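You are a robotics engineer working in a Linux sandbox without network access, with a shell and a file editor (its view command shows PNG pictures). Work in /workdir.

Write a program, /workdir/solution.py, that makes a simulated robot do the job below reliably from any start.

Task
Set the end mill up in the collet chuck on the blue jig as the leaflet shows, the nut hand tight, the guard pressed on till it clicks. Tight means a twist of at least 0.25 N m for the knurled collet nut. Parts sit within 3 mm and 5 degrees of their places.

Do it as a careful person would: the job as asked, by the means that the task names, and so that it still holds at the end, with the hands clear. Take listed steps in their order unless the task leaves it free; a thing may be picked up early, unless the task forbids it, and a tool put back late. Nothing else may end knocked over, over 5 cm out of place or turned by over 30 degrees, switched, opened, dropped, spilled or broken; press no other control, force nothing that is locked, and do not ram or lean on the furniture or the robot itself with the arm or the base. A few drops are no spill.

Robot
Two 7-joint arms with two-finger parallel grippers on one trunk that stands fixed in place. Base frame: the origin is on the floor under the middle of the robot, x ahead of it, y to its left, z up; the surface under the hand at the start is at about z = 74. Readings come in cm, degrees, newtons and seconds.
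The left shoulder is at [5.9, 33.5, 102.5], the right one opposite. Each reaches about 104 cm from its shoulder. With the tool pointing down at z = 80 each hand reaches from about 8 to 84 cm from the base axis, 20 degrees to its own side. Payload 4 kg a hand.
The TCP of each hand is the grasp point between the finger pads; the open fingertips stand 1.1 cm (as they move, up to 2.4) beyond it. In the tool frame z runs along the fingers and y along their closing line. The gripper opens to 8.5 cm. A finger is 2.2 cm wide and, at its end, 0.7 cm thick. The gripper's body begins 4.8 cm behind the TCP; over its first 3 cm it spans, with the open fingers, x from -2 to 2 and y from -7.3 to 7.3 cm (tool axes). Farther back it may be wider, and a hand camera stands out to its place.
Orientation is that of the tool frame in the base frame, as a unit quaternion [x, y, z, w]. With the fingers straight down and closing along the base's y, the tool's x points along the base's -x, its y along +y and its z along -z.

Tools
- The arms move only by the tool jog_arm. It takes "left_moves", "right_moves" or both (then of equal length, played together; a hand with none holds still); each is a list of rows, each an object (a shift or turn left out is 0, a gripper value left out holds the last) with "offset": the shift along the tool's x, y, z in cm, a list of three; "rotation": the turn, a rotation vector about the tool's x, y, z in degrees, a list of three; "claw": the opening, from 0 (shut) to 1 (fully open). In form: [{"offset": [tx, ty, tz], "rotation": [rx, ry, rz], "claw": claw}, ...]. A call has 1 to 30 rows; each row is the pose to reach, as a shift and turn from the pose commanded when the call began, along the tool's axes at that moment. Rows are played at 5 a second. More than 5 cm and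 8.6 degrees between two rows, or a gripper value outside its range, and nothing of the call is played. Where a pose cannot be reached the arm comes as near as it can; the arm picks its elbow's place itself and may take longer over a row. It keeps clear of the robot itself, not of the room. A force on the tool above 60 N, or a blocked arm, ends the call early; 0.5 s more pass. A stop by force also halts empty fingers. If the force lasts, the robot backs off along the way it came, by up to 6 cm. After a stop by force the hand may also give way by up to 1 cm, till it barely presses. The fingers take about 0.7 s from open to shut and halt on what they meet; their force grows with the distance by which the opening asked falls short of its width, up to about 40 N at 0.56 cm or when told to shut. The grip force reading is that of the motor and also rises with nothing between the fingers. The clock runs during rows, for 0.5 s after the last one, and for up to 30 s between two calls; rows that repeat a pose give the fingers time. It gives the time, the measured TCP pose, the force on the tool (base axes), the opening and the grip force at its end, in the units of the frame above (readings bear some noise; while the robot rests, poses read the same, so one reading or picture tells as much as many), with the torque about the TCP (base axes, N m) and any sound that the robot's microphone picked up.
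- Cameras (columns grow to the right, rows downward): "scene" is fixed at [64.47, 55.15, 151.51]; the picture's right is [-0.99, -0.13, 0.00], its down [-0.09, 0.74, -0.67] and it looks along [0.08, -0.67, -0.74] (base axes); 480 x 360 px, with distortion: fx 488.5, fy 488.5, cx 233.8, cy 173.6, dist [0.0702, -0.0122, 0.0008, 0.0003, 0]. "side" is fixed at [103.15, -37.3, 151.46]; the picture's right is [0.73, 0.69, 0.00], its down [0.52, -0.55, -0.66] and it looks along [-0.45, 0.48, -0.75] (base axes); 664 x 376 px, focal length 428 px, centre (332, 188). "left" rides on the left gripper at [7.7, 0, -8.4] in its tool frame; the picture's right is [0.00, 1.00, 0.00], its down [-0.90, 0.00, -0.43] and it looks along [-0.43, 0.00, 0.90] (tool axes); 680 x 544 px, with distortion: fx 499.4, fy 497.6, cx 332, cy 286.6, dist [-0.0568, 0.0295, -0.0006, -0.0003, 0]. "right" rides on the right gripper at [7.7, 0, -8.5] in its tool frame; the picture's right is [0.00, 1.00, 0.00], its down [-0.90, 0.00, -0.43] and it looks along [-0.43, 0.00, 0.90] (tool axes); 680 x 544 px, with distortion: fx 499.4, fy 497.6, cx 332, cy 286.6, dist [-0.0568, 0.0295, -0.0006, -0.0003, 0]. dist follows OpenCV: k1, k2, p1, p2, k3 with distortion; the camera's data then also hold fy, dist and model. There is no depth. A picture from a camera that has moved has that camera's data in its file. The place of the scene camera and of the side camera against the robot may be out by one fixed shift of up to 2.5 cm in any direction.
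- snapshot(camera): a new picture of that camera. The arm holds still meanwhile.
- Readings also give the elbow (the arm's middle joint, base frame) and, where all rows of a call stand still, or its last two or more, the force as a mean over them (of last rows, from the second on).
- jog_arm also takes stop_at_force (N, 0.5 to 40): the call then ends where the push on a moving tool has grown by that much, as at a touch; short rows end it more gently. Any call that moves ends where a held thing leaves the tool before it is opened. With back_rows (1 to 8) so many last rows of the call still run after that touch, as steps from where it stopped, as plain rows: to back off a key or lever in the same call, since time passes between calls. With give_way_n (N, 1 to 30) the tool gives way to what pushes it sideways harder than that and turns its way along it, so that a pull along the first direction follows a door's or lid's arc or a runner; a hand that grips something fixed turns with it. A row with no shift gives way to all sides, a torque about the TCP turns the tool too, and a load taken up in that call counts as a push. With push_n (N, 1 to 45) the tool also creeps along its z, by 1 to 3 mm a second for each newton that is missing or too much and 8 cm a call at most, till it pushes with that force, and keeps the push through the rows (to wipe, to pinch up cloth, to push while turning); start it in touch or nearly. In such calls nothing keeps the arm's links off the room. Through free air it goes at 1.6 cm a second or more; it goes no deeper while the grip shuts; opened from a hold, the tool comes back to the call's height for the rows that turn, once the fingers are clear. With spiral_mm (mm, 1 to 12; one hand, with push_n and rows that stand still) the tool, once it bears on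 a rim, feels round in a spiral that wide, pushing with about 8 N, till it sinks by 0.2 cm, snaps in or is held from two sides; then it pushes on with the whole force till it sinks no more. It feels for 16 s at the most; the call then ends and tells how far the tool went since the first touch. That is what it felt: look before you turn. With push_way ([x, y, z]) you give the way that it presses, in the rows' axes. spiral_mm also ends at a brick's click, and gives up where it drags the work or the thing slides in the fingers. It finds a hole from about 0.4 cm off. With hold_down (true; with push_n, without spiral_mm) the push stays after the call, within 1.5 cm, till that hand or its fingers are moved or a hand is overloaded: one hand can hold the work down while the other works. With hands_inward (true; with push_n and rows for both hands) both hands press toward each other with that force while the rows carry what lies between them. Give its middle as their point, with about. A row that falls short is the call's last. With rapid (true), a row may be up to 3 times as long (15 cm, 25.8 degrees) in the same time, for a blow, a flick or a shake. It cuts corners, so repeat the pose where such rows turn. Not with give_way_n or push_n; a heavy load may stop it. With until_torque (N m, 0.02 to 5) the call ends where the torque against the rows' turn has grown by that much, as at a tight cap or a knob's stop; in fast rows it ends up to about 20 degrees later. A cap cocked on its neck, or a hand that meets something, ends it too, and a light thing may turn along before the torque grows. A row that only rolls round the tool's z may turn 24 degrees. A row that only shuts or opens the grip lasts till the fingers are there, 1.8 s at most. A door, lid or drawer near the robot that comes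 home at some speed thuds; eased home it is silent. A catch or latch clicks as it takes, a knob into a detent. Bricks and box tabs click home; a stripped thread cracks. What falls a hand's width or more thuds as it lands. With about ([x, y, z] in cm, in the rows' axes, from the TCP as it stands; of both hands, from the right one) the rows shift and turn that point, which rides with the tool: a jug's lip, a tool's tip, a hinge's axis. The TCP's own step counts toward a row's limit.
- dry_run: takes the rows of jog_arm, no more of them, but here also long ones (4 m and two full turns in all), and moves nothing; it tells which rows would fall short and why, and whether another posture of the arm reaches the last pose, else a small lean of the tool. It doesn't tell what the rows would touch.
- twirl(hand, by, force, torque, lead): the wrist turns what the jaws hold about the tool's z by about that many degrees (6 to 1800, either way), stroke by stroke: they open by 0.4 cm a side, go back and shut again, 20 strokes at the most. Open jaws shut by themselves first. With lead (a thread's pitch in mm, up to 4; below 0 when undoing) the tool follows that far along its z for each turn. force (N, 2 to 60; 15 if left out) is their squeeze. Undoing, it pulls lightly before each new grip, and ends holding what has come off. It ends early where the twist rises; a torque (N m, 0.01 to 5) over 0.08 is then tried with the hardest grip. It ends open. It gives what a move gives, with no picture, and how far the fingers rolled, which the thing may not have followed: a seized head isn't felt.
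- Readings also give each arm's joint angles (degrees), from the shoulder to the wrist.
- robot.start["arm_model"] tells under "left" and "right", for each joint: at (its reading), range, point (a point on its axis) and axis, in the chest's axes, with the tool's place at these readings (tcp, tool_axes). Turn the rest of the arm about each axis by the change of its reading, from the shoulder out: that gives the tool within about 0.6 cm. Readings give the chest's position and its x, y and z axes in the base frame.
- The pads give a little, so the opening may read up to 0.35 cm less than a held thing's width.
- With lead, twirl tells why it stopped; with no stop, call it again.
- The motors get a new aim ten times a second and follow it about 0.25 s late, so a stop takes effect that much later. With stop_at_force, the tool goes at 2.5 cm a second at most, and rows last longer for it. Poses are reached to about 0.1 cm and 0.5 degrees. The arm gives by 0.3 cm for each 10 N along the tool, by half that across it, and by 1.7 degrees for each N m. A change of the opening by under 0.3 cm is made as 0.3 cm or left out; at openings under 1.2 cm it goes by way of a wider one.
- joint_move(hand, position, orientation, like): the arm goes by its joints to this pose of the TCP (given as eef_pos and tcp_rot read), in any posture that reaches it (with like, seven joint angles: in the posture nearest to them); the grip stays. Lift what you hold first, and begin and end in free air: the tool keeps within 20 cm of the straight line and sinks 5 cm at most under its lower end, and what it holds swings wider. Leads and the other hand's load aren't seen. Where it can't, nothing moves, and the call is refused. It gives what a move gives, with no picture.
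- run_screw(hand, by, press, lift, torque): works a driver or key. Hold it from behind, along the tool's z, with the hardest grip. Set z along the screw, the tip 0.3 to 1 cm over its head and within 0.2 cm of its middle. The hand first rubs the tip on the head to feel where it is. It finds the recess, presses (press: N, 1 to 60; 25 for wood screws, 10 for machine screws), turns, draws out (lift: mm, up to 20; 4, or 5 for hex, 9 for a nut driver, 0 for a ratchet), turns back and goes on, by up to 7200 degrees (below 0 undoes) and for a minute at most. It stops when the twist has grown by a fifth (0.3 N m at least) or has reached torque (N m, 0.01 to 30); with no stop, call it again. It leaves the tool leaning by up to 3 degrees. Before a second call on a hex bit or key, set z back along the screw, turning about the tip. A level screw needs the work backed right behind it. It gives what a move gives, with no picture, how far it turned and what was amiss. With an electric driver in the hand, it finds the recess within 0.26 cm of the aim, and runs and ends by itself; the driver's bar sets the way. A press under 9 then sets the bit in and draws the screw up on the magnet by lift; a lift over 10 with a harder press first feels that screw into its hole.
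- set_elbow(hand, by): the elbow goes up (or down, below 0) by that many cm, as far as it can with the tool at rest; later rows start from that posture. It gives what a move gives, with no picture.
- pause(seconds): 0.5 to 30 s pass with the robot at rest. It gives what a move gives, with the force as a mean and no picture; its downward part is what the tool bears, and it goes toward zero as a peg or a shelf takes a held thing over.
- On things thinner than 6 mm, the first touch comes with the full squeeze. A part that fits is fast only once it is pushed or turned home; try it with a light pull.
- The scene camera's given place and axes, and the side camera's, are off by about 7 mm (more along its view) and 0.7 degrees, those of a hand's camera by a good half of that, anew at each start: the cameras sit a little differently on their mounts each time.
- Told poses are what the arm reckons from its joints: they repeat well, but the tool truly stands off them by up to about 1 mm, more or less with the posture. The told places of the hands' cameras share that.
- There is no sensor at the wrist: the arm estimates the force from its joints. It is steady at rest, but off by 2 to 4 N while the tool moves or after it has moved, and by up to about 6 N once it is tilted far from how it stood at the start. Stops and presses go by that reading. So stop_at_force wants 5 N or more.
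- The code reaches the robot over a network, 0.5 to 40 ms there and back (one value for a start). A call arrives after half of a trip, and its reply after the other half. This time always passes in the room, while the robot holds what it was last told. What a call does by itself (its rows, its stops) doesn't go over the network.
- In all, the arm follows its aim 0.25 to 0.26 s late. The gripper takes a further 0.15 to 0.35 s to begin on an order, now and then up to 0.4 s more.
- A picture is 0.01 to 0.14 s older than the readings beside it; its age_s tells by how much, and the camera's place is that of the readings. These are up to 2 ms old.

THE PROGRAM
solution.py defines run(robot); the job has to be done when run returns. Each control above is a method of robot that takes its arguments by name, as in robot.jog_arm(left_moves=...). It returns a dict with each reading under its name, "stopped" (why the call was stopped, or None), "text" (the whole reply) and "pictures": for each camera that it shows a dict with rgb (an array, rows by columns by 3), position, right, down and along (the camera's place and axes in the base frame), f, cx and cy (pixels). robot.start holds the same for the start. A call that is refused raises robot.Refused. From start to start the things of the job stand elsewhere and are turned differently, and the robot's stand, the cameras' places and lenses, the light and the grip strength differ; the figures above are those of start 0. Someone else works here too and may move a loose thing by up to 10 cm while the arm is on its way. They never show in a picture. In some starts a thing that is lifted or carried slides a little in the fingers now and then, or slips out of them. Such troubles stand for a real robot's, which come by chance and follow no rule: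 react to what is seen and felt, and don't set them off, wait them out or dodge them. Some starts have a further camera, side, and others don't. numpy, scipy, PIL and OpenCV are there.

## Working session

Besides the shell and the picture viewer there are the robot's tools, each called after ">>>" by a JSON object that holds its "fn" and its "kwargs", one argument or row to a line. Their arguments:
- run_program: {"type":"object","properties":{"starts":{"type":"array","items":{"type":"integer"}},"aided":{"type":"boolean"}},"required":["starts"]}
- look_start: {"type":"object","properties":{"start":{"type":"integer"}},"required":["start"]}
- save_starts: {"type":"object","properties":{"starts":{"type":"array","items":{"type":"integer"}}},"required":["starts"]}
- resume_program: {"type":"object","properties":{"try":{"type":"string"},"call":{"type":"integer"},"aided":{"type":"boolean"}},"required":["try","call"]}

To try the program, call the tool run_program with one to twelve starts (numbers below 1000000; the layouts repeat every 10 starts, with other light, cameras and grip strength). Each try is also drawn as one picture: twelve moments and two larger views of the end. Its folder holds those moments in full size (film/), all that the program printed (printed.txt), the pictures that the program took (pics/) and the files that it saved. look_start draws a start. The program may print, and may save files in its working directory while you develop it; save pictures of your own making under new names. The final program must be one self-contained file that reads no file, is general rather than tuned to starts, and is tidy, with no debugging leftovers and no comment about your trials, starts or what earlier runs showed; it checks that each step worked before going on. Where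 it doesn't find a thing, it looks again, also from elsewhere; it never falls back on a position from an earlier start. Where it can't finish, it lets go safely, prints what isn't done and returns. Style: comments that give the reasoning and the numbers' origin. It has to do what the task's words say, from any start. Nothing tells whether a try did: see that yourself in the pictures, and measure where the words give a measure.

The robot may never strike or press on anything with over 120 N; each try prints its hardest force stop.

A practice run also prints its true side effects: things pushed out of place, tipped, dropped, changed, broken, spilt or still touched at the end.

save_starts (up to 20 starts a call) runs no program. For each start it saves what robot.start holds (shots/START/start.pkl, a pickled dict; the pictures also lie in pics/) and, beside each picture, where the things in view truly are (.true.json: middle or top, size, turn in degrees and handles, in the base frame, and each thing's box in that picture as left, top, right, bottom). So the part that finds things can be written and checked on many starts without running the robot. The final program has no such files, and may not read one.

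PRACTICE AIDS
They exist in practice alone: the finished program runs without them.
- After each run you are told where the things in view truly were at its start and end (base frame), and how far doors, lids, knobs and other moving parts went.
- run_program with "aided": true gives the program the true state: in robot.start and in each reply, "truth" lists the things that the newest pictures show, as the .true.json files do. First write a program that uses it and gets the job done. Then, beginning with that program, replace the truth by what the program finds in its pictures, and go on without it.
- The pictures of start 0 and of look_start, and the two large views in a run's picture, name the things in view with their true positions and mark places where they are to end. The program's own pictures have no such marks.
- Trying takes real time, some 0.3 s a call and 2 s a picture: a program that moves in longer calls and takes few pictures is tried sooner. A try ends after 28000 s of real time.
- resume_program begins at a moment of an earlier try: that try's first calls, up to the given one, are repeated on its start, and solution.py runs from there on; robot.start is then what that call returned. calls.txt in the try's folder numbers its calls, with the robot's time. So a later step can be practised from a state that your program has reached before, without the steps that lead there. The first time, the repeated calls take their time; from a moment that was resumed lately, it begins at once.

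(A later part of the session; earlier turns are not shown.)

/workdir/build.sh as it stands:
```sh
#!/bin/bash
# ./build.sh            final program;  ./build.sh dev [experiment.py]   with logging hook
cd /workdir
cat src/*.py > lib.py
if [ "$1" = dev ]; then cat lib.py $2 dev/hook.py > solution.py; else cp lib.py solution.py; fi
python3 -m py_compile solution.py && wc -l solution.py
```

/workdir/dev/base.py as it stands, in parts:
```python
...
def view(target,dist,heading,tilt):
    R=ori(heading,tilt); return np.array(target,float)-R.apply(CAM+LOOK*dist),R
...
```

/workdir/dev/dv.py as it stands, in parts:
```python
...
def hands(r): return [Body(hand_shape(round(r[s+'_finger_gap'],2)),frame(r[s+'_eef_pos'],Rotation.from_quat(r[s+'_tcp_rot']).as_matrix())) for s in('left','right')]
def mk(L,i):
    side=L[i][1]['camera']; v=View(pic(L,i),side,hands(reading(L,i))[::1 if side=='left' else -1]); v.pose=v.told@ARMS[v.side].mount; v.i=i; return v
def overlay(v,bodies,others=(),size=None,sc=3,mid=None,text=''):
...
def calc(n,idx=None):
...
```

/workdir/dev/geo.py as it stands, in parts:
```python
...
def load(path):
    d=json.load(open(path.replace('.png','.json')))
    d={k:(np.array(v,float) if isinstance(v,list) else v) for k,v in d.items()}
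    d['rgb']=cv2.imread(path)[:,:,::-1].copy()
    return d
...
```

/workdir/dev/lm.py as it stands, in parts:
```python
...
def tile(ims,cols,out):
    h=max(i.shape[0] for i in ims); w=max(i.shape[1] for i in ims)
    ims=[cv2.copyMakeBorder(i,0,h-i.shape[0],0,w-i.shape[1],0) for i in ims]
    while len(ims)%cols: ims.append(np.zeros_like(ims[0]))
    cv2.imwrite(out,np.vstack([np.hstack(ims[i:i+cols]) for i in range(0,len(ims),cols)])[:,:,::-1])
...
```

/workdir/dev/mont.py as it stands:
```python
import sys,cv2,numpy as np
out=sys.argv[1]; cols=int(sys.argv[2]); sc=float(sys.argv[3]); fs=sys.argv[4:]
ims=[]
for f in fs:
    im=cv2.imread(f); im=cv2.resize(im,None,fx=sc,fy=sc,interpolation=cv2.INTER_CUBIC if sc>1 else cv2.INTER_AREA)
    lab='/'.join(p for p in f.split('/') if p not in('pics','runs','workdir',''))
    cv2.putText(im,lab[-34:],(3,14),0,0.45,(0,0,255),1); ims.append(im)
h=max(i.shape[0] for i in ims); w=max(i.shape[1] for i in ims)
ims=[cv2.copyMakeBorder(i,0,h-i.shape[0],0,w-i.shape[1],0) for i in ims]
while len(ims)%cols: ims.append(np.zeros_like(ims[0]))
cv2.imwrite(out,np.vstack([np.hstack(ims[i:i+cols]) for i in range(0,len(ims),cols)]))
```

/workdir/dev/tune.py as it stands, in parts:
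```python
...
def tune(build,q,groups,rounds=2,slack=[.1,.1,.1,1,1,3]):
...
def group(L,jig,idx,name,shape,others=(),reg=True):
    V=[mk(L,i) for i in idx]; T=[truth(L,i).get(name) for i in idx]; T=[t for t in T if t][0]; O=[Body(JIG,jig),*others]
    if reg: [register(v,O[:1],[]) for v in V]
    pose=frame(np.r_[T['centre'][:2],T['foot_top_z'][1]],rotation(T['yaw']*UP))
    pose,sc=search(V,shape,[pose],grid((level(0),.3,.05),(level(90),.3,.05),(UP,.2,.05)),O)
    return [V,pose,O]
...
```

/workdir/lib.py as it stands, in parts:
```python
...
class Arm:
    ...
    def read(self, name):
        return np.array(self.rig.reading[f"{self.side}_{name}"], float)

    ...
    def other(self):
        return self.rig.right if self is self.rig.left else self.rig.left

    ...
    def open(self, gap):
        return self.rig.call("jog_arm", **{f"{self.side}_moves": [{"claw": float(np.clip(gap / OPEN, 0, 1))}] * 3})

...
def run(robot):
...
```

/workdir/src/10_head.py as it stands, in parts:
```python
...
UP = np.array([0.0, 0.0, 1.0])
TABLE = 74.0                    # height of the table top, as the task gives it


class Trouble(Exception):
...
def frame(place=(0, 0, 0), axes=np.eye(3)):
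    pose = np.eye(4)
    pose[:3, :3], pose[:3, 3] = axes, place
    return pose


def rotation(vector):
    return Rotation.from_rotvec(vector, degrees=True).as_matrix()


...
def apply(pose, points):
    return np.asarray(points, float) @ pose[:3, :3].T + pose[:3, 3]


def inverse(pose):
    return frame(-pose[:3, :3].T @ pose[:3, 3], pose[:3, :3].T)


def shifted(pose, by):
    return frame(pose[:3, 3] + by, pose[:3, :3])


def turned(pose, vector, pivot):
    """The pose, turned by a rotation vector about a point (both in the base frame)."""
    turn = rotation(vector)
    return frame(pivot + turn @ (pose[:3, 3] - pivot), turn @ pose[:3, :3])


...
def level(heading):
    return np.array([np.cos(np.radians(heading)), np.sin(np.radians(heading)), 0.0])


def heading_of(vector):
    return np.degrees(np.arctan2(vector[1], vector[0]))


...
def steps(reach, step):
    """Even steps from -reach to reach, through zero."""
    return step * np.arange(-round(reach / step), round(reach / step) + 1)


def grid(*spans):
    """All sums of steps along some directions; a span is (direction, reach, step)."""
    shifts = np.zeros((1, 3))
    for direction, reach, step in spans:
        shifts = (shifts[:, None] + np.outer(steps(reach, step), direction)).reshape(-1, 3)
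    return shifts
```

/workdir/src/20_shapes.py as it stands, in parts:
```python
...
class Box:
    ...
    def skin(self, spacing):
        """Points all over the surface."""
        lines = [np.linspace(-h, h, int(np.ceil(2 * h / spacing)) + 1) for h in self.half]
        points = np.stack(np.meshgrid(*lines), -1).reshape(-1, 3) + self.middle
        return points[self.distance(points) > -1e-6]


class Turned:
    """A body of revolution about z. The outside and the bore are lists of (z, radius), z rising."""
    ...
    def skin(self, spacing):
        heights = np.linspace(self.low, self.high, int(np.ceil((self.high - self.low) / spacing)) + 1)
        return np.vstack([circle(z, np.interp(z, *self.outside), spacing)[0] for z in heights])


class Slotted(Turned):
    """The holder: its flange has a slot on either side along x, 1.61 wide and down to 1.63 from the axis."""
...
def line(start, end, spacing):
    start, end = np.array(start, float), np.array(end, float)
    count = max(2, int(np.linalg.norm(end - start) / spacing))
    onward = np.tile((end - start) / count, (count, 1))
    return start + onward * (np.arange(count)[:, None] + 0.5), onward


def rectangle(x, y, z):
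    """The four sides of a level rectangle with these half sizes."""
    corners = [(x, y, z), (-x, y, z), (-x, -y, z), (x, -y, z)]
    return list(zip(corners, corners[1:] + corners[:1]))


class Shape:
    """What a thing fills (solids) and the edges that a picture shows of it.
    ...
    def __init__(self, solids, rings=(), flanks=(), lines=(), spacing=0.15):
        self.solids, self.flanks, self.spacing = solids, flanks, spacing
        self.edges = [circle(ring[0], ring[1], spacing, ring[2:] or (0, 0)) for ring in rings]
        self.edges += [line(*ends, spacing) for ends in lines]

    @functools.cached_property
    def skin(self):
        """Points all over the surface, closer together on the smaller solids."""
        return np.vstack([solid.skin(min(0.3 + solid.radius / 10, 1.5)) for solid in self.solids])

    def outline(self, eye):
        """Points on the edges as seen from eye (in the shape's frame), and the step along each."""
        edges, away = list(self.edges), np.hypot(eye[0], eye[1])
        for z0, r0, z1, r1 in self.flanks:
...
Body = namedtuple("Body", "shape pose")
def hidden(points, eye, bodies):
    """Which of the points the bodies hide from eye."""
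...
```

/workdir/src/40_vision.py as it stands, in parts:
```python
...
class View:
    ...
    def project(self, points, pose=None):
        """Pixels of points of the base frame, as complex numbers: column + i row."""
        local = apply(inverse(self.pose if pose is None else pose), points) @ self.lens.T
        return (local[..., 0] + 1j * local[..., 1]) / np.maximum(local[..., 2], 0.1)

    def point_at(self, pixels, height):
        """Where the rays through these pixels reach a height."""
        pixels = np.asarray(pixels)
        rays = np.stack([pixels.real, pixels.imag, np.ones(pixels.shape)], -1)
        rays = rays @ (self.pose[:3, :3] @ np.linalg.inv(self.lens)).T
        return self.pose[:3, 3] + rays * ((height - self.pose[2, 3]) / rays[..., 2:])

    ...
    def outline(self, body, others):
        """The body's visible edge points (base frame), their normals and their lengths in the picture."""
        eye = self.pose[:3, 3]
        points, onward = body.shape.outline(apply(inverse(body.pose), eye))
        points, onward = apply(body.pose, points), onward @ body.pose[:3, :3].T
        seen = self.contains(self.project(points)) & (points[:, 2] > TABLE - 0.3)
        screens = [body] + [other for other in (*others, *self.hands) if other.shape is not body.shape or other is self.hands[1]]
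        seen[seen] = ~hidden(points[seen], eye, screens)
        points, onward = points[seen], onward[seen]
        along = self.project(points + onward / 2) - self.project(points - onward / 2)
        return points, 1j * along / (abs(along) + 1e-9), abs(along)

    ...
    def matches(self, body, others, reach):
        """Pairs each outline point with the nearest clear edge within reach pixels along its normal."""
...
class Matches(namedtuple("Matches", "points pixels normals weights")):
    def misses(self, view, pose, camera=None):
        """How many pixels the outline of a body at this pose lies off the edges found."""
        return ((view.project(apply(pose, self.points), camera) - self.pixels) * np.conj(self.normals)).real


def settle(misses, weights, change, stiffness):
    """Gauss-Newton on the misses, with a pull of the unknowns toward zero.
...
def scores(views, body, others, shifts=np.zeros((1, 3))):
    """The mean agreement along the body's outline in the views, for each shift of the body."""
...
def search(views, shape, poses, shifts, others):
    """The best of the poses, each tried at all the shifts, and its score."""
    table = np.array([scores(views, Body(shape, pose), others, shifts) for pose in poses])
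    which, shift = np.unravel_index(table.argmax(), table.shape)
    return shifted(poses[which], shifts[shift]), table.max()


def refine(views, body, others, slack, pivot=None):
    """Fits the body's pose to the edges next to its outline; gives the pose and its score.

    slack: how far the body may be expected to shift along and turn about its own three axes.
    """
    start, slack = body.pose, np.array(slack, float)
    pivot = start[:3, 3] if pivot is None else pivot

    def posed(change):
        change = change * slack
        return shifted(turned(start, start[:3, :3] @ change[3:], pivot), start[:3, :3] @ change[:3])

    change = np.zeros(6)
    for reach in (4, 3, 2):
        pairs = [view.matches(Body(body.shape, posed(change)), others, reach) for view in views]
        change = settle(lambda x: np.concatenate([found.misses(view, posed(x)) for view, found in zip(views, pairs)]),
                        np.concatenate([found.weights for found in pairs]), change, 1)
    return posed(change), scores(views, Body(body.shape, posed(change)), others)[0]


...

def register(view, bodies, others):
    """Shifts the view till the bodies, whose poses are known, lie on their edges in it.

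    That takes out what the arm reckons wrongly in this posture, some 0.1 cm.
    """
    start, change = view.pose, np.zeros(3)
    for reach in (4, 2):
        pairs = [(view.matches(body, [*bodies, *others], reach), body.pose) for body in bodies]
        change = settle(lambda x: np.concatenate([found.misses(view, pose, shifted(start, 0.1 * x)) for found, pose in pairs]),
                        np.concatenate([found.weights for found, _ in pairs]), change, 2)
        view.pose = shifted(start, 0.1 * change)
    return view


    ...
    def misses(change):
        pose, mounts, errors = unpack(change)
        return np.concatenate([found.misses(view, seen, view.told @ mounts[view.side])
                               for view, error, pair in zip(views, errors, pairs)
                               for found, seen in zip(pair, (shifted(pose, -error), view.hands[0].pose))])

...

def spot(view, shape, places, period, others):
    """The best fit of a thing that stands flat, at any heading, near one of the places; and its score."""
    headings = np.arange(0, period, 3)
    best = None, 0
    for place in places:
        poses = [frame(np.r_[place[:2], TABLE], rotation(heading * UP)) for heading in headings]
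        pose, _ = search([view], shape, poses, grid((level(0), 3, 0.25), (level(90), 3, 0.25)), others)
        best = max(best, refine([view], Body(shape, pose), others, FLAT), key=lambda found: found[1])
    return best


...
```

View /tmp/a.png

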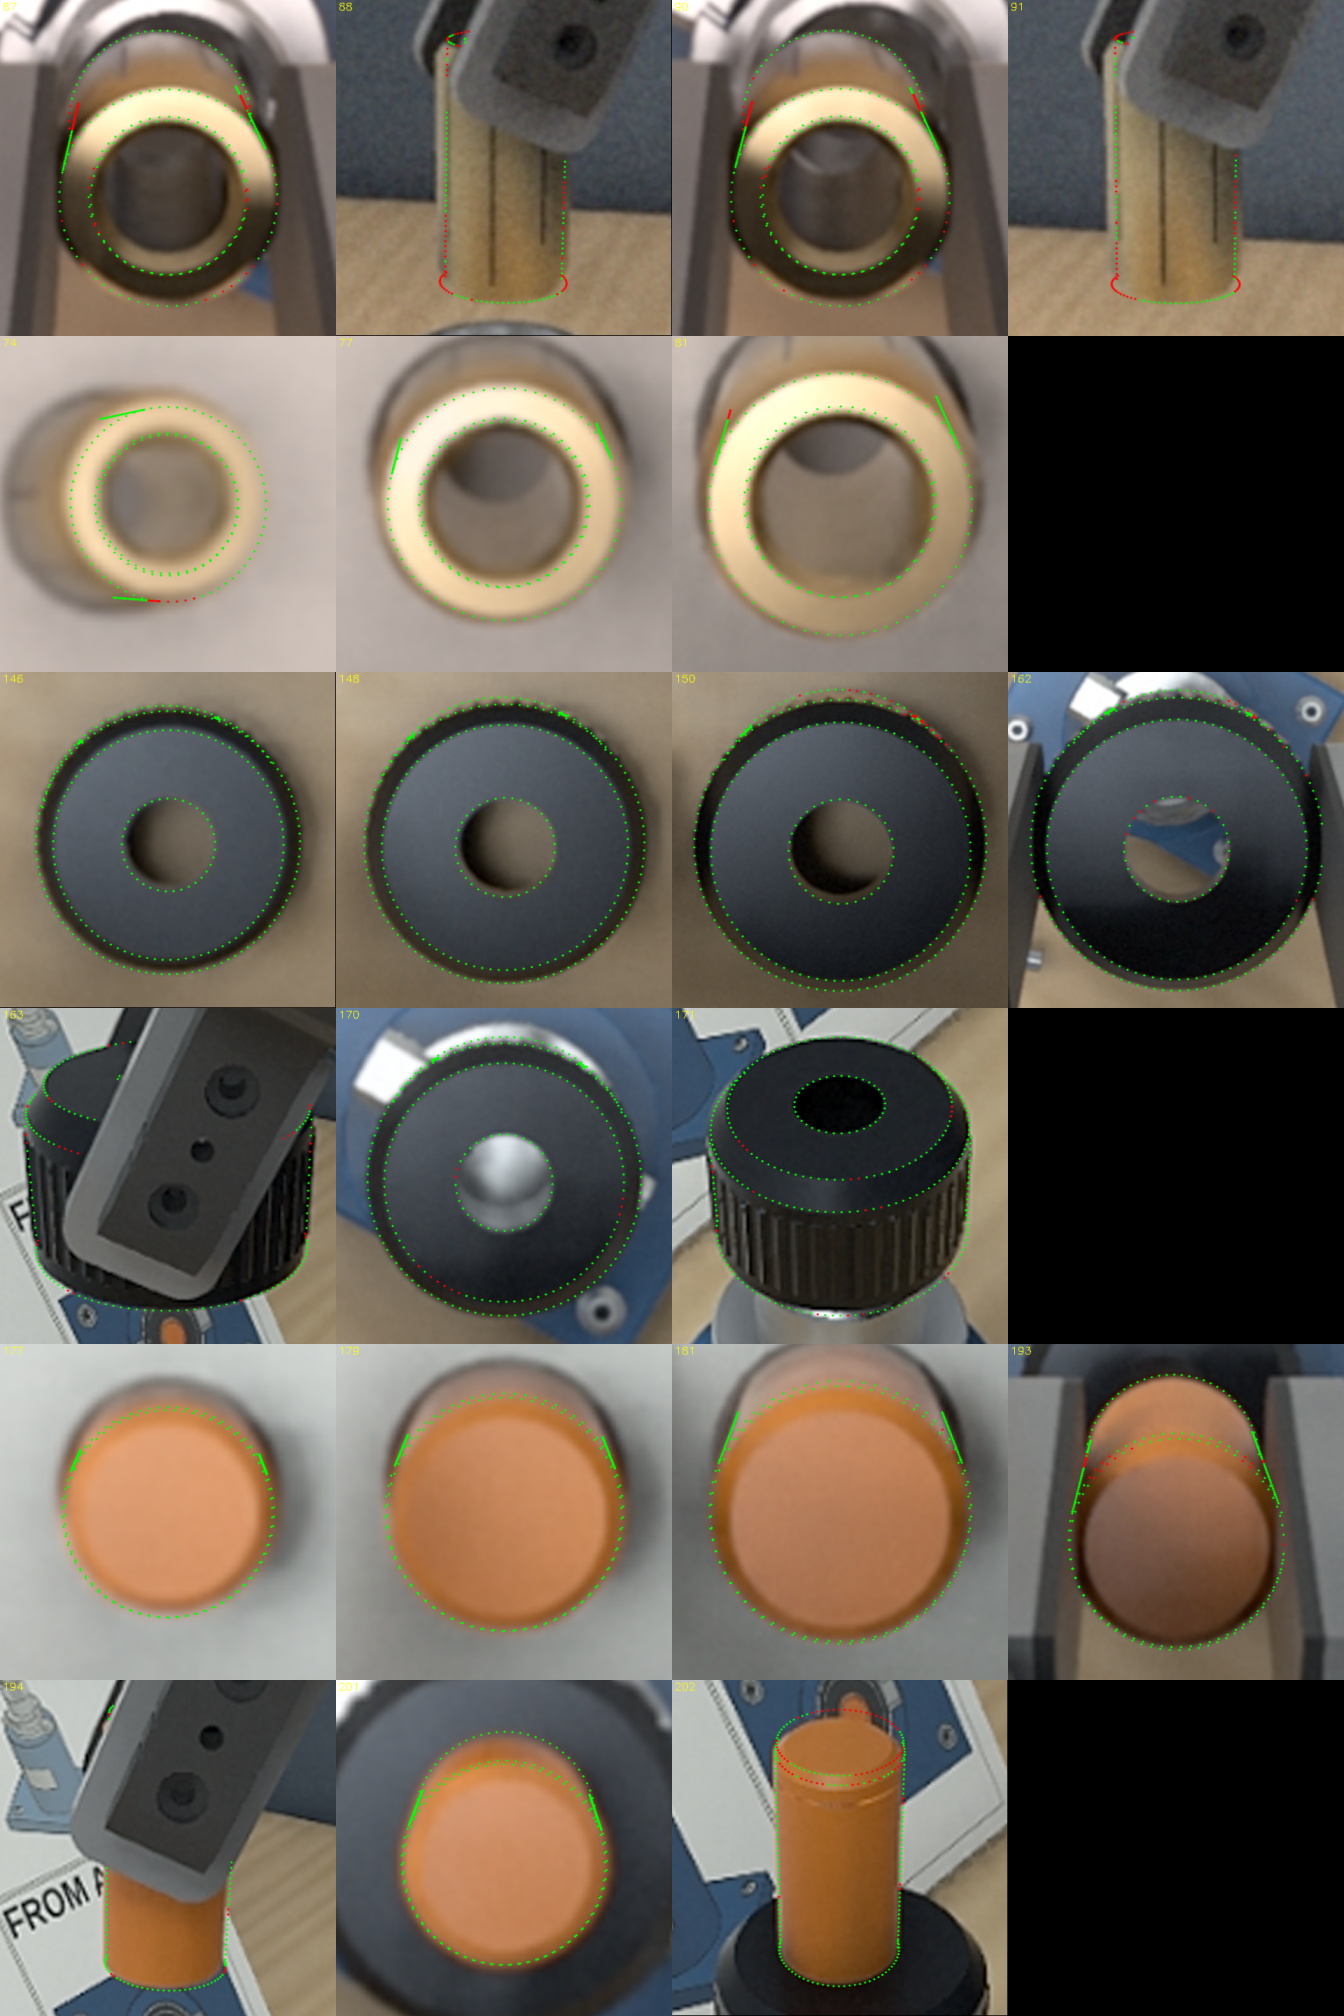

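```bash
cd /workdir
./py - <<'E'
import json,glob
for s in range(10):
    T={}
    for f in glob.glob(f'shots/{s}/pics/*.true.json')+glob.glob(f'shots/{s+10}/pics/*.true.json'):
        d=json.load(open(f)); d=d['things'] if isinstance(d,dict) else d
        for t in d: T[t['name']]=t
    if s==0: print(T.keys()); print(list(T.values())[0])
    print(s,*[(k.split()[-1],t.get('centre') or t.get('top'),t.get('yaw')) for k,t in T.items() if k.split()[-1] in('leaflet','stand','block','nut','jig','sheet','card')])
E
grep -n "stroke\|moment\|torque" runs/011_start10/printed.txt | head -50; cat runs/012_start10/printed.txt | tail -20 | cut -c1-250
```

```text
dict_keys(['taper holder', 'collet', 'long end mill', 'knurled collet nut', 'tip guard', 'collet block', 'holder stand'])
{'name': 'taper holder', 'centre': [74.9, 21.2, 81.8], 'size': [4.3, 4.6, 12.3], 'yaw': -26.0, 'tilt': 0, 'foot_top_z': [75.7, 88.0], 'box': [408, 456, 459, 528]}
0 ('nut', [59.6, -6.4, 75.3], -118.0) ('block', [69.5, -17.4, 75.3], -83.0) ('stand', [74.9, 21.2, 78.4], -61.0)
1 ('nut', [57.8, -5.0, 75.3], -102.0) ('block', [70.7, -22.2, 75.3], -78.0)
2 ('nut', [65.1, -18.5, 75.3], -63.0) ('stand', [61.9, 11.6, 78.4], -113.0) ('block', [72.9, -16.9, 75.3], -96.0)
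3 ('nut', [65.1, -7.9, 75.3], -117.0) ('stand', [59.3, 8.9, 78.4], -87.0) ('block', [74.6, -20.7, 75.3], -99.0)
4 ('nut', [62.1, -22.7, 75.3], -81.0) ('stand', [71.7, 22.3, 78.4], -124.0) ('block', [69.9, -19.4, 75.3], -98.0)
5 ('nut', [60.9, -13.2, 75.3], -106.0) ('stand', [60.3, 9.2, 78.4], -111.0) ('block', [74.1, -22.2, 75.3], -60.0)
6 ('nut', [63.5, -18.1, 75.3], -114.0) ('stand', [59.8, 10.0, 78.4], -96.0) ('block', [72.2, -26.1, 75.3], -87.0)
7 ('nut', [68.1, -11.4, 75.3], -129.0) ('block', [72.1, -25.8, 75.3], -64.0) ('stand', [68.9, 16.4, 78.4], -109.0)
8 ('nut', [56.5, -14.6, 75.3], -81.0) ('stand', [63.8, 19.0, 78.4], -81.0)
9 ('nut', [56.0, -6.5, 75.3], -89.0) ('stand', [60.8, 16.1, 78.4], -112.0)
      T tip guard [72.9, 2.0, 94.2] -65.0 0 [92.4, 96.0]
1.3 r 279.6 p [72.38  1.52 96.32] e [ 0.04  0.03 -0.01] F [ 0.6 -0.3  0.1] Mz 0.01 g 1.81 40.0
      T tip guard [73.0, 2.1, 93.9] -65.0 0 [92.1, 95.7]
1.0 r 280.8 p [72.29  1.46 96.03] e [-0.05 -0.03  0.  ] F [ 0.6 -1.9 -0.4] Mz 0.06 g 1.81 39.4
      T tip guard [72.9, 2.0, 93.6] -65.0 0 [91.8, 95.4]
0.7 r 281.9 p [72.33  1.46 95.73] e [-0.01 -0.03  0.  ] F [ 0.9 -2.  -0.1] Mz 0.16 g 1.81 39.9
      T tip guard [73.0, 2.0, 93.3] -65.0 0 [91.5, 95.1]
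0.4 r 283.0 p [72.31  1.48 95.38] e [-0.03 -0.01 -0.05] F [ 0.9 -1.  -0.3] Mz 0.18 g 1.81 39.8
      T tip guard [72.9, 2.0, 93.0] -65.0 0 [91.2, 94.8]
0.1 r 284.9 p [72.37  1.52 95.24] e [0.03 0.03 0.11] F [-0.7 -2.1  3.5] Mz 0.01 g 1.81 39.9
      T tip guard [73.0, 2.1, 92.8] -65.0 0 [91.0, 94.6]
-0.2 r 286.0 p [72.37  1.51 95.22] e [0.03 0.02 0.39] F [-1.8 -2.1  7.3] Mz 0.01 g 1.81 39.9
      T tip guard [73.0, 2.1, 92.8] -65.0 0 [91.0, 94.6]
   >> ['heard: snap']
-0.5 r 287.1 p [72.36  1.47 95.13] e [ 0.02 -0.02  0.6 ] F [-2.3 -2.5 12.5] Mz 0.02 g 1.81 40.0
      T tip guard [73.0, 2.0, 92.7] -65.0 1 [90.9, 94.5]
-0.8 r 288.3 p [72.39  1.5  95.1 ] e [0.05 0.01 0.87] F [-4.1 -5.3 21.3] Mz 0.03 g 1.81 39.4
      T tip guard [73.0, 2.1, 92.7] -66.0 1 [90.9, 94.5]
      T long end mill [72.9, 2.0, 89.6] -60.0 0 [85.2, 94.1]
      T tip guard [72.9, 2.0, 92.7] -66.0 0 [90.9, 94.5]
```

```bash
cd /workdir && ./py dev/mont.py /tmp/a.png 4 1 $(for i in 0 1 2 3 4 5 6 7 8 9; do echo shots/$i/pics/000_scene.png; done)
```

```text
(no output)
```

View /tmp/a.png

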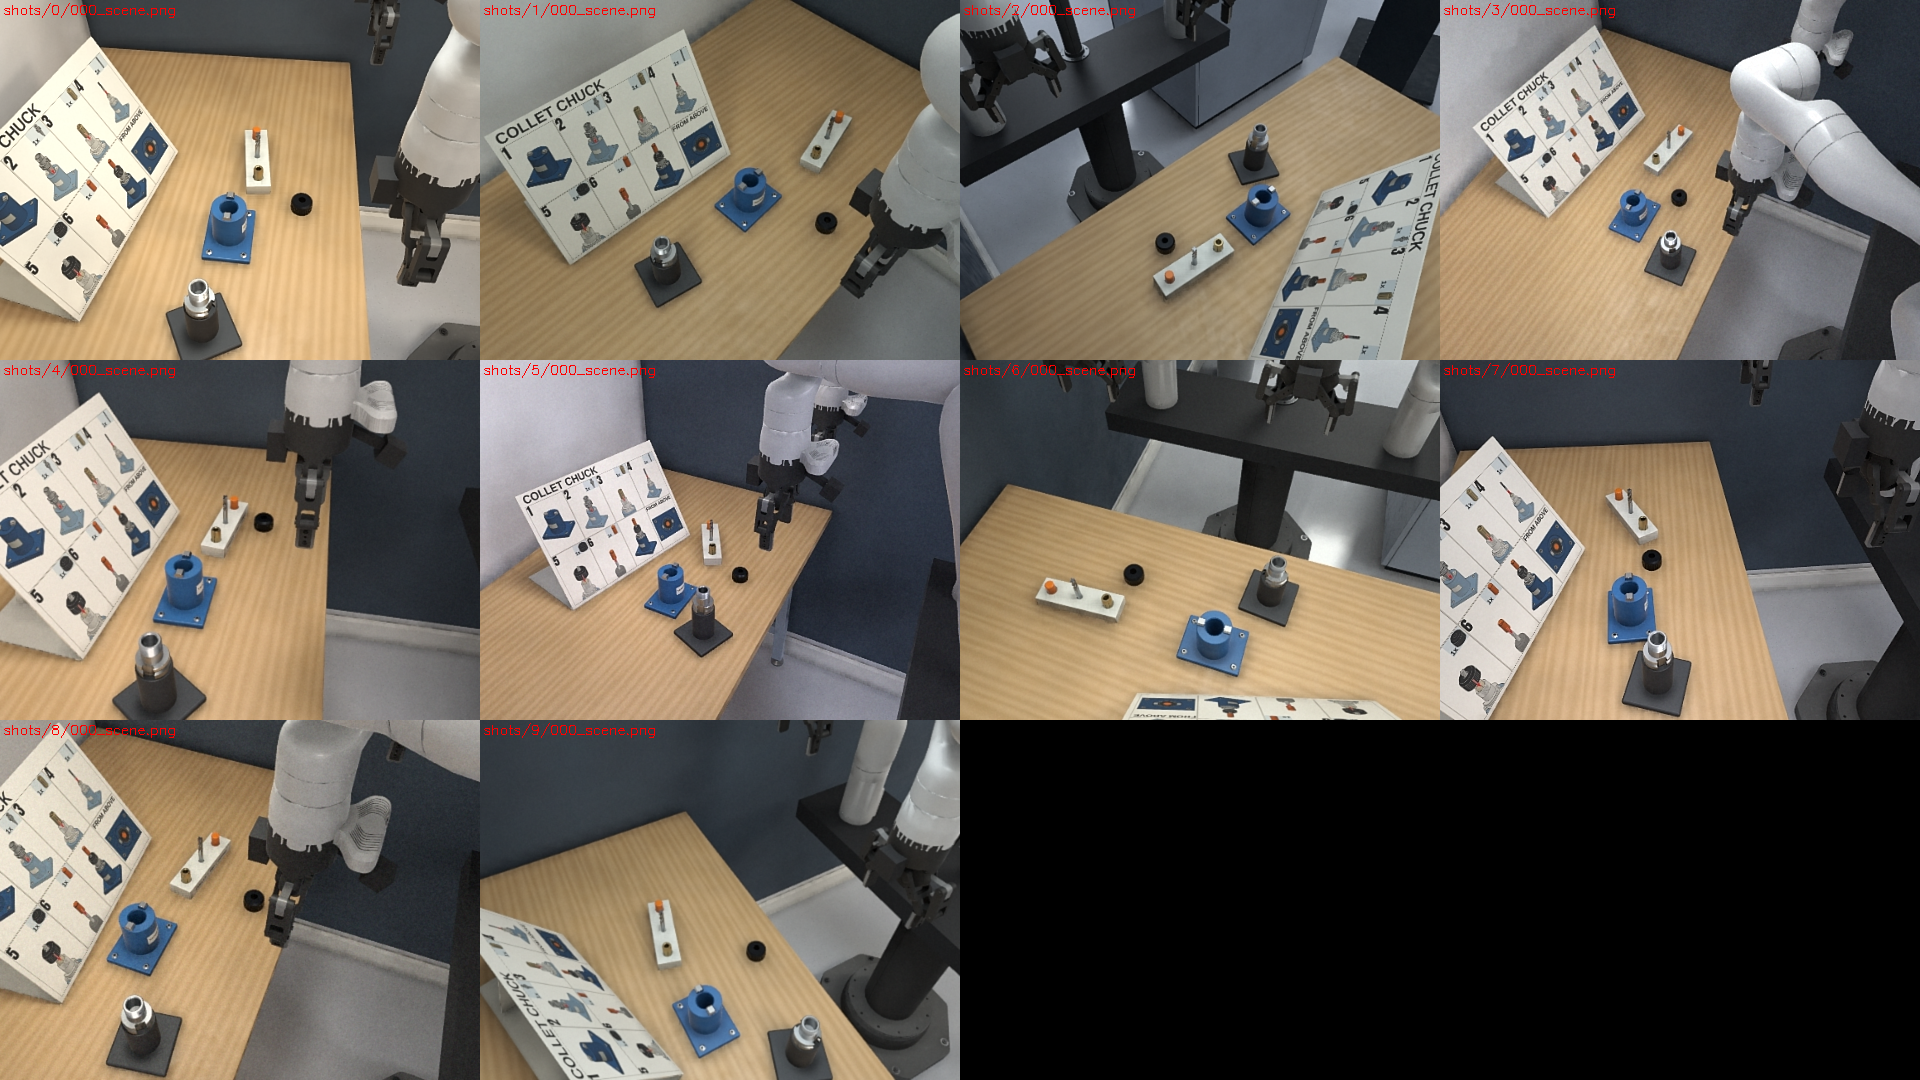

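```bash
cd /workdir && cat > src/30_things.py <<'E'


# --------------------------------------------------------------------------- the things
# All sizes are measured from pictures. The jig and the racks have their origin in the middle of
# their foot, the parts in the middle of the end that is on top in the chuck.

SCREWS = list(itertools.product((-3.2, 3.2), (-4.8, 4.8)))
JIG = Shape([Box((-4.47, -5.97, 0), (4.47, 5.97, 1.08)), Turned([(1.1, 3.2), (8.76, 3.2)], [(0, 1.7)]),
             *(Box((-0.7, 1.8 * side, 8.8), (0.7, 3.1 * side, 9.8)) for side in (-1, 1)),       # the keys
             *(Box((x - 0.3, y - 0.3, 1), (x + 0.3, y + 0.3, 1.57)) for x, y in SCREWS)],
            rings=[(8.76, 3.2), (8.76, 1.7)] + [(1.575, 0.2, x, y) for x, y in SCREWS],
            flanks=[(1.5, 3.2, 8.6, 3.2)], lines=rectangle(4.476, 5.972, 1.08))
STAND = Shape([Box((-5, -5, 0), (5, 5, 0.8)), Turned([(0.8, 2.5), (8.8, 2.5)], [(0, 1.6)])],
              rings=[(8.8, 2.5)], flanks=[(1, 2.5, 8.7, 2.5)], lines=rectangle(5, 5, 0.8), spacing=0.25)
BLOCK = Shape([Box((-8.5, -2.5, 0), (8.5, 2.5, 2.6))], lines=rectangle(8.5, 2.5, 2.6), spacing=0.25)

SLOTS = [ends for x, y in itertools.product((-1, 1), (-0.805, 0.805)) for ends in (
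    [(1.62 * x, y, -3.2), (2.15 * x, y, -3.2)], [(1.62 * x, y, -3.2), (1.62 * x, 0, -3.2)],
    [(1.62 * x, y, -3.2), (1.62 * x, y, -5.18)],
    [(2.15 * x, y, -3.2), (2.15 * x, y, -3.8)], [(2.15 * x, y, -4.6), (2.15 * x, y, -5.18)])]
HOLDER = Shape([Turned([(-3.2, 1.45), (-0.1, 1.5), (0, 1.38)], [(-0.2, 1.02), (0, 1.16)]),      # nose
                Slotted([(-5.18, 2.29), (-3.2, 2.29)]),                                         # flange
                Turned([(-10.25, 0.88), (-5.18, 1.6)]), Turned([(-12.3, 0.44), (-10.25, 0.44)])],   # taper, stud
               rings=[(0, 1.38), (0, 1.16), (-0.2, 1.02), (-1.6, 1.5), (-3.2, 2.29), (-5.18, 2.29), (-10.25, 0.88)],
               flanks=[(-3.1, 1.45, -0.1, 1.5), (-10.2, 0.885, -5.2, 1.6), (-11.7, 0.44, -10.4, 0.44)],
               lines=SLOTS, spacing=0.1)
COLLET = Shape([Turned([(-3.8, 0.9), (-3.65, 1), (-0.1, 1), (0, 0.9)], [(-0.13, 0.52), (0, 0.63)])],
               rings=[(0, 0.9), (0, 0.63), (-0.13, 0.52), (-3.8, 0.9), (-3.8, 0.52)],
               flanks=[(-3.6, 1, -0.1, 1)], spacing=0.08)
MILL = Shape([Turned([(-8.9, 0.5), (0, 0.5)])], rings=[(0, 0.5), (-8.9, 0.48)],
             flanks=[(-8.8, 0.5, -3.4, 0.5), (-3.4, 0.47, -0.1, 0.47)], spacing=0.08)
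NUT = Shape([Turned([(-2.6, 2.07), (-0.4, 2.07), (0, 1.78)], [(-0.4, 1.5), (-0.39, 0.71)])],
            rings=[(0, 1.78), (0, 0.71), (-0.4, 2.07), (-2.6, 2.07), (-2.6, 1.5)],
            flanks=[(-2.5, 2.09, -0.5, 2.09)], spacing=0.12)
GUARD = Shape([Turned([(-3.6, 0.9), (-0.2, 0.9), (0, 0.76)], [(-0.41, 0.52), (-0.4, -9)])],
              rings=[(0, 0.76), (-0.2, 0.9), (-3.6, 0.9), (-3.6, 0.55)], flanks=[(-3.5, 0.9, -0.2, 0.9)], spacing=0.08)

# A hand's camera in the tool frame, as told: its right, its down and the way it looks.
CAMERA = frame((7.69, 0, -8.475), np.transpose([(0, 1, 0), (-0.9028, 0, -0.43), (-0.43, 0, 0.9028)]))


def finger_reach(gap):
    """How far the fingertips stand beyond the TCP: they ride on links 5.7 long."""
    return np.sqrt(5.73 ** 2 - (gap / 2 - 0.46) ** 2) - 3.21


@functools.lru_cache(maxsize=None)
def hand_shape(gap):
    """A hand at an opening (rounded by the caller), with the edges of its pads that its camera sees."""
    tip, half, lines = finger_reach(gap), gap / 2, []
    solids = [Turned([(-36, 4.7), (-13.5, 4.7), (-13.4, 4.2), (-8.5, 4.2)]),           # wrist and body
              Box((-3.5, -4, -8.5), (3.5, 4, -6.5)),
              Box((6, -2.2, -8.6), (10, 2.2, -12.5)), Box((-7.3, -2.2, -7.8), (0, 2.2, -12))]   # cameras
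    for side in (-1, 1):
        face, strip, back = side * half, side * (half + 0.13), side * (half + 0.64)
        solids += [Box((-1.1, face, tip), (1.1, back, tip - 3.8)),
                   Box((-0.7, back, tip - 0.8), (0.7, side * (half + 1.4), tip - 3.8)),
                   Box((-1.5, back, tip - 3.8), (1.5, side * (half + 3.1), tip - 5.8)),
                   Box((-2, side * 0.7, tip - 5.8), (2, side * max(half + 3.1, 6.5), -9))]
        lines += [((1.11, y, tip - 3.7), (1.11, y, tip - 0.6)) for y in (strip, back)]
        lines += [((1.11, strip, tip - 3.8), (1.11, back, tip - 3.8)), ((-0.5, face, tip), (0.5, face, tip)),
                  ((-1.11, face, tip - 2.6), (-1.11, face, tip - 0.6)), ((0.8, face, tip + 0.05), (0.8, back, tip + 0.05))]
    return Shape(solids, lines=lines, spacing=0.1)
E
./py - <<'E'
s=open('src/40_vision.py').read()
a=s.index('def refine'); b=s.index('def register')
s=s[:a]+'''def refine(views, body, others, slack, about=None):
    """Fits the body's pose to the edges next to its outline; gives the pose and its score.

    slack: how far the body may be expected to shift along and turn about three axes: those of
    the frame about, else those of the base frame through the body's origin.
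    """
    start, slack = body.pose, np.array(slack, float)
    about = frame(start[:3, 3]) if about is None else about

    def posed(change):
        change = change * slack
        return about @ frame(change[:3], rotation(change[3:])) @ inverse(about) @ start

    change = np.zeros(6)
    for reach in (4, 3, 2):
        pairs = [view.matches(Body(body.shape, posed(change)), others, reach) for view in views]
        change = settle(lambda x: np.concatenate([found.misses(view, posed(x)) for view, found in zip(views, pairs)]),
                        np.concatenate([found.weights for found in pairs]), change, 1)
    return posed(change), scores(views, Body(body.shape, posed(change)), others)[0]


def fit_on_table(views, body, others, reach=0.5):
    """The best fit of a thing that rests on the table, within reach of where it is thought to be."""
    middle = apply(body.pose, body.shape.middle)
    step = np.degrees(0.12 / body.shape.radius)
    poses = [turned(body.pose, turn * UP, middle) for turn in steps(2 * step, step)]
    pose, _ = search(views, body.shape, poses, grid((level(0), reach, 0.1), (level(90), reach, 0.1)), others)
    return refine(views, Body(body.shape, pose), others, [0.3, 0.3, 0.05, 0.01, 0.01, 3], frame(middle))


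def sweep(view, shape, rest, period, others, count=4):
    """Looks all over the table for a thing; gives its best fits as (pose, score), the best first.

    rest is its pose on the table at the origin; period is the turn after which it looks the same.
    Its outline from above is slid over a plan of the picture's edges, at each heading in turn.
    """
    points, onward = shape.outline(apply(inverse(rest), 200 * UP))
    points, onward = apply(rest, points), onward @ rest[:3, :3].T @ [1, 1j, 0]
    seen = ~hidden(points, 200 * UP, [Body(shape, rest)])
    height = np.median(points[seen, 2])
    seen &= abs(points[:, 2] - height) < 1.2            # edges at other heights shift with the view
    points, onward = points[seen] @ [1, 1j, 0], onward[seen]

    edges = view.edginess.copy()                        # what is already accounted for is rubbed out
    coarse = np.add.outer(1j * np.arange(5, view.size[1], 10), np.arange(5, view.size[0], 10))
    known = hidden(view.point_at(coarse.ravel(), height), view.pose[:3, 3], view.hands).reshape(coarse.shape)
    known = cv2.resize(known.astype(np.uint8), tuple(view.size))
    for body in others:
        pixels = view.project(view.outline(body, others)[0])
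        known[pixels.imag.astype(int), pixels.real.astype(int)] = 1
    edges[cv2.dilate(known, np.ones((5, 5), np.uint8)) > 0] = 0

    step = max(0.12, shape.radius / 35)
    plan = np.add.outer(1j * np.arange(-30, 30, step), np.arange(-27, 27, step)) + view.pose[:3, 3] @ [1, 1j, 0]
    pixels = view.project(np.stack([plan.real, plan.imag, np.full(plan.shape, height)], -1))
    along_y, along_x = np.gradient(pixels)
    blur = 0.4 * np.median(abs(along_x))
    edges = sum(factor * cv2.remap(cv2.GaussianBlur(half, (0, 0), blur), pixels.real.astype(np.float32),
                                   pixels.imag.astype(np.float32), cv2.INTER_LINEAR)
                for factor, half in ((1, edges.real), (1j, edges.imag)))
    slope = np.conj(np.sqrt(edges))                     # the edges' directions, from the picture into the plan
    edges = abs(edges) * np.exp(2j * np.angle((slope * along_x).real + 1j * (slope * along_y).real))
    edges = (edges * (plan.real > TABLE_FRONT)).astype(np.complex64)

    half = int(abs(points).max() / step) + 2
    best, best_heading = np.zeros(plan.shape), np.zeros(plan.shape)
    for heading in np.arange(0, period, np.degrees(2 / half)):
        turn = np.exp(1j * np.radians(heading))
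        cells = np.rint(points * turn / step) + half * (1 + 1j)
        stencil = np.zeros((2 * half + 1,) * 2, np.complex64)
        np.add.at(stencil, (cells.imag.astype(int), cells.real.astype(int)), (1j * turn * onward) ** 2 / (abs(onward) + 1e-9))
        total = cv2.filter2D(edges.real, -1, stencil.real) + cv2.filter2D(edges.imag, -1, stencil.imag)
        best_heading[total > best] = heading
        best = np.maximum(best, total)

    fits = []
    for _ in range(count):
        cell = np.unravel_index(best.argmax(), best.shape)
        pose = frame((plan[cell].real, plan[cell].imag, 0), rotation(best_heading[cell] * UP)) @ rest
        fits.append(fit_on_table([view], Body(shape, pose), others))
        best[abs(plan - plan[cell]) < 0.8 * shape.radius] = 0
    return sorted(fits, key=lambda fit: -fit[1])


'''+s[b:s.index('def spot')].rstrip()+'\n'
s=s.replace('''        view.pose = shifted(start, 0.1 * change)
    return view''','''        view.pose = shifted(start, 0.1 * change)
    view.hands[0] = Body(view.hands[0].shape, shifted(view.hands[0].pose, 0.1 * change))
    return view''')
s=s.replace('''def register(view, bodies, others):
    """Shifts the view till the bodies, whose poses are known, lie on their edges in it.
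''','''def register(view, body, others):
    """Shifts the view, with its hand, till a body whose pose is known lies on its edges in it.
''').replace('''        pairs = [(view.matches(body, [*bodies, *others], reach), body.pose) for body in bodies]
        change = settle(lambda x: np.concatenate([found.misses(view, pose, shifted(start, 0.1 * x)) for found, pose in pairs]),
                        np.concatenate([found.weights for found, _ in pairs]), change, 2)
''','''        found = view.matches(body, others, reach)
        change = settle(lambda x: found.misses(view, body.pose, shifted(start, 0.1 * x)), found.weights, change, 2)
''')
s=s.replace('''        screens = [body] + [other for other in (*others, *self.hands) if other.shape is not body.shape or other is self.hands[1]]
        seen[seen] = ~hidden(points[seen], eye, screens)''','''        seen[seen] = ~hidden(points[seen], eye, [body, *others, *self.hands])''')
open('src/40_vision.py','w').write(s)
s=open('src/20_shapes.py').read()
s=s.replace('''        self.edges += [line(*ends, spacing) for ends in lines]
''','''        self.edges += [line(*ends, spacing) for ends in lines]

    @functools.cached_property
    def middle(self):
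        return (self.skin.min(0) + self.skin.max(0)) / 2

    @functools.cached_property
    def radius(self):
        return np.linalg.norm(self.skin - self.middle, axis=1).max()
''')
open('src/20_shapes.py','w').write(s)
s=open('src/10_head.py').read()
s=s.replace("as the task gives it\n","as the task gives it\nTABLE_FRONT = 48.5              # x of its near edge\n")
open('src/10_head.py','w').write(s)
E
./build.sh dev; sed -i 's/register(v,O\[:1\],\[\])/register(v,O[0],[])/' dev/tune.py
cat > /tmp/s1.py <<'E'
from dv import *
L,jig=calc(16); J=Body(JIG,jig); ims=[]
def pr(n,F,t): print('  ',n,f'{time.time()-t:.1f}s',[(p[:2,3].round(1).tolist(),round(heading_of(p[:3,0])),round(s,2)) for p,s in F])
for i in (2,38,41,74,141):
    v=mk(L,i); print(i); O=[]
    for n,sh,rest,per in (('jig',JIG,frame(74*UP),180),('stand',STAND,frame(74*UP),90),('block',BLOCK,frame(74*UP),180),('nut',NUT,frame(76.6*UP),1)):
        t=time.time(); F=sweep(v,sh,rest,per,O,3); pr(n,F,t)
        if F[0][1]>.5: O.append(Body(sh,F[0][0]))
    if i==141:
        t=time.time(); F=sweep(v,MILL,frame((4.45,0,74.5),rotation([0,90,0])),180,O); pr('mill',F,t); O.append(Body(MILL,F[0][0]))
    if O: ims.append(overlay(v,O,size=680,sc=1,mid=340+272j))
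tile(ims,3,'/tmp/a.png')
E
./py /tmp/s1.py
```

```text
1163 solution.py
2
   jig 0.5s [([72.9, 1.9], 0, np.float64(0.76)), ([74.9, 20.2], 29, np.float64(0.24)), ([77.0, 12.7], 90, np.float64(0.07))]
   stand 0.3s [([74.6, 21.1], 29, np.float64(0.62)), ([72.8, 2.8], 5, np.float64(0.45)), ([77.0, 13.1], 0, np.float64(0.12))]
   block 0.4s [([69.7, -0.1], 90, np.float64(0.4)), ([75.8, 6.2], 0, np.float64(0.29)), ([64.8, 5.1], 90, np.float64(0.24))]
   nut 0.2s [([59.5, -6.5], 3, np.float64(0.66)), ([59.0, -5.1], 6, np.float64(0.25)), ([69.5, 6.7], 6, np.float64(0.22))]
38
   jig 0.4s [([72.9, 1.9], 0, np.float64(0.81)), ([75.9, 21.2], 119, np.float64(0.27)), ([64.0, 1.8], 0, np.float64(0.13))]
   stand 0.3s [([74.9, 21.1], 29, np.float64(0.62)), ([73.5, 2.5], 0, np.float64(0.44)), ([70.0, 29.9], 29, np.float64(0.17))]
   block 0.4s [([70.9, -0.3], 90, np.float64(0.49)), ([70.7, 23.1], 119, np.float64(0.31)), ([77.6, 16.7], 80, np.float64(0.18))]
   nut 0.2s [([79.0, 23.2], 3, np.float64(0.59)), ([59.8, -4.8], 0, np.float64(0.3)), ([77.8, 22.5], -6, np.float64(0.19))]
41
   jig 0.4s [([73.0, 1.9], 0, np.float64(0.84)), ([92.5, -14.2], 168, np.float64(0.75)), ([71.1, -14.5], 7, np.float64(0.14))]
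   stand 0.3s [([92.9, -15.3], 79, np.float64(0.83)), ([73.5, 1.2], 0, np.float64(0.5)), ([72.4, -21.2], 7, np.float64(0.22))]
   block 0.4s [([69.4, -17.6], 97, np.float64(0.93)), ([70.2, -24.1], 97, np.float64(0.45)), ([68.6, -10.7], 97, np.float64(0.38))]
   nut 0.2s [([59.6, -6.6], -3, np.float64(0.84)), ([69.0, -11.0], 0, np.float64(0.45)), ([70.1, -2.8], 6, np.float64(0.27))]
74
   jig 0.4s [([92.5, -13.7], 168, np.float64(0.58)), ([73.0, 1.8], 0, np.float64(0.55)), ([75.8, 20.7], 119, np.float64(0.55))]
   stand 0.3s [([74.7, 20.9], 29, np.float64(0.71)), ([73.5, 1.1], 0, np.float64(0.37)), ([72.4, -21.8], 7, np.float64(0.15))]
   block 0.4s [([69.4, -17.6], 97, np.float64(0.93)), ([70.2, -24.1], 97, np.float64(0.58)), ([71.0, 4.5], 90, np.float64(0.36))]
   nut 0.2s [([59.6, -6.6], 0, np.float64(0.81)), ([76.4, 5.6], -3, np.float64(0.63)), ([75.2, 4.0], 3, np.float64(0.36))]
141
   jig 0.4s [([73.1, 1.8], 0, np.float64(0.67)), ([75.0, 20.0], 29, np.float64(0.5)), ([71.4, -15.2], 7, np.float64(0.19))]
   stand 0.3s [([74.6, 20.9], 29, np.float64(0.78)), ([73.4, 1.3], 0, np.float64(0.48)), ([71.9, -14.3], 7, np.float64(0.25))]
   block 0.4s [([69.4, -17.6], 97, np.float64(0.91)), ([68.6, -11.0], 97, np.float64(0.4)), ([51.3, -6.0], 90, np.float64(0.36))]
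   nut 0.2s [([59.6, -6.6], 3, np.float64(0.89)), ([72.5, 2.3], -6, np.float64(0.39)), ([69.7, -2.6], 3, np.float64(0.28))]
   mill 1.4s [([69.0, 7.8], 91, np.float64(0.68)), ([69.4, 4.7], -42, np.float64(0.25)), ([68.6, 23.3], 110, np.float64(0.09)), ([70.0, 20.2], -68, np.float64(-0.07))]
```

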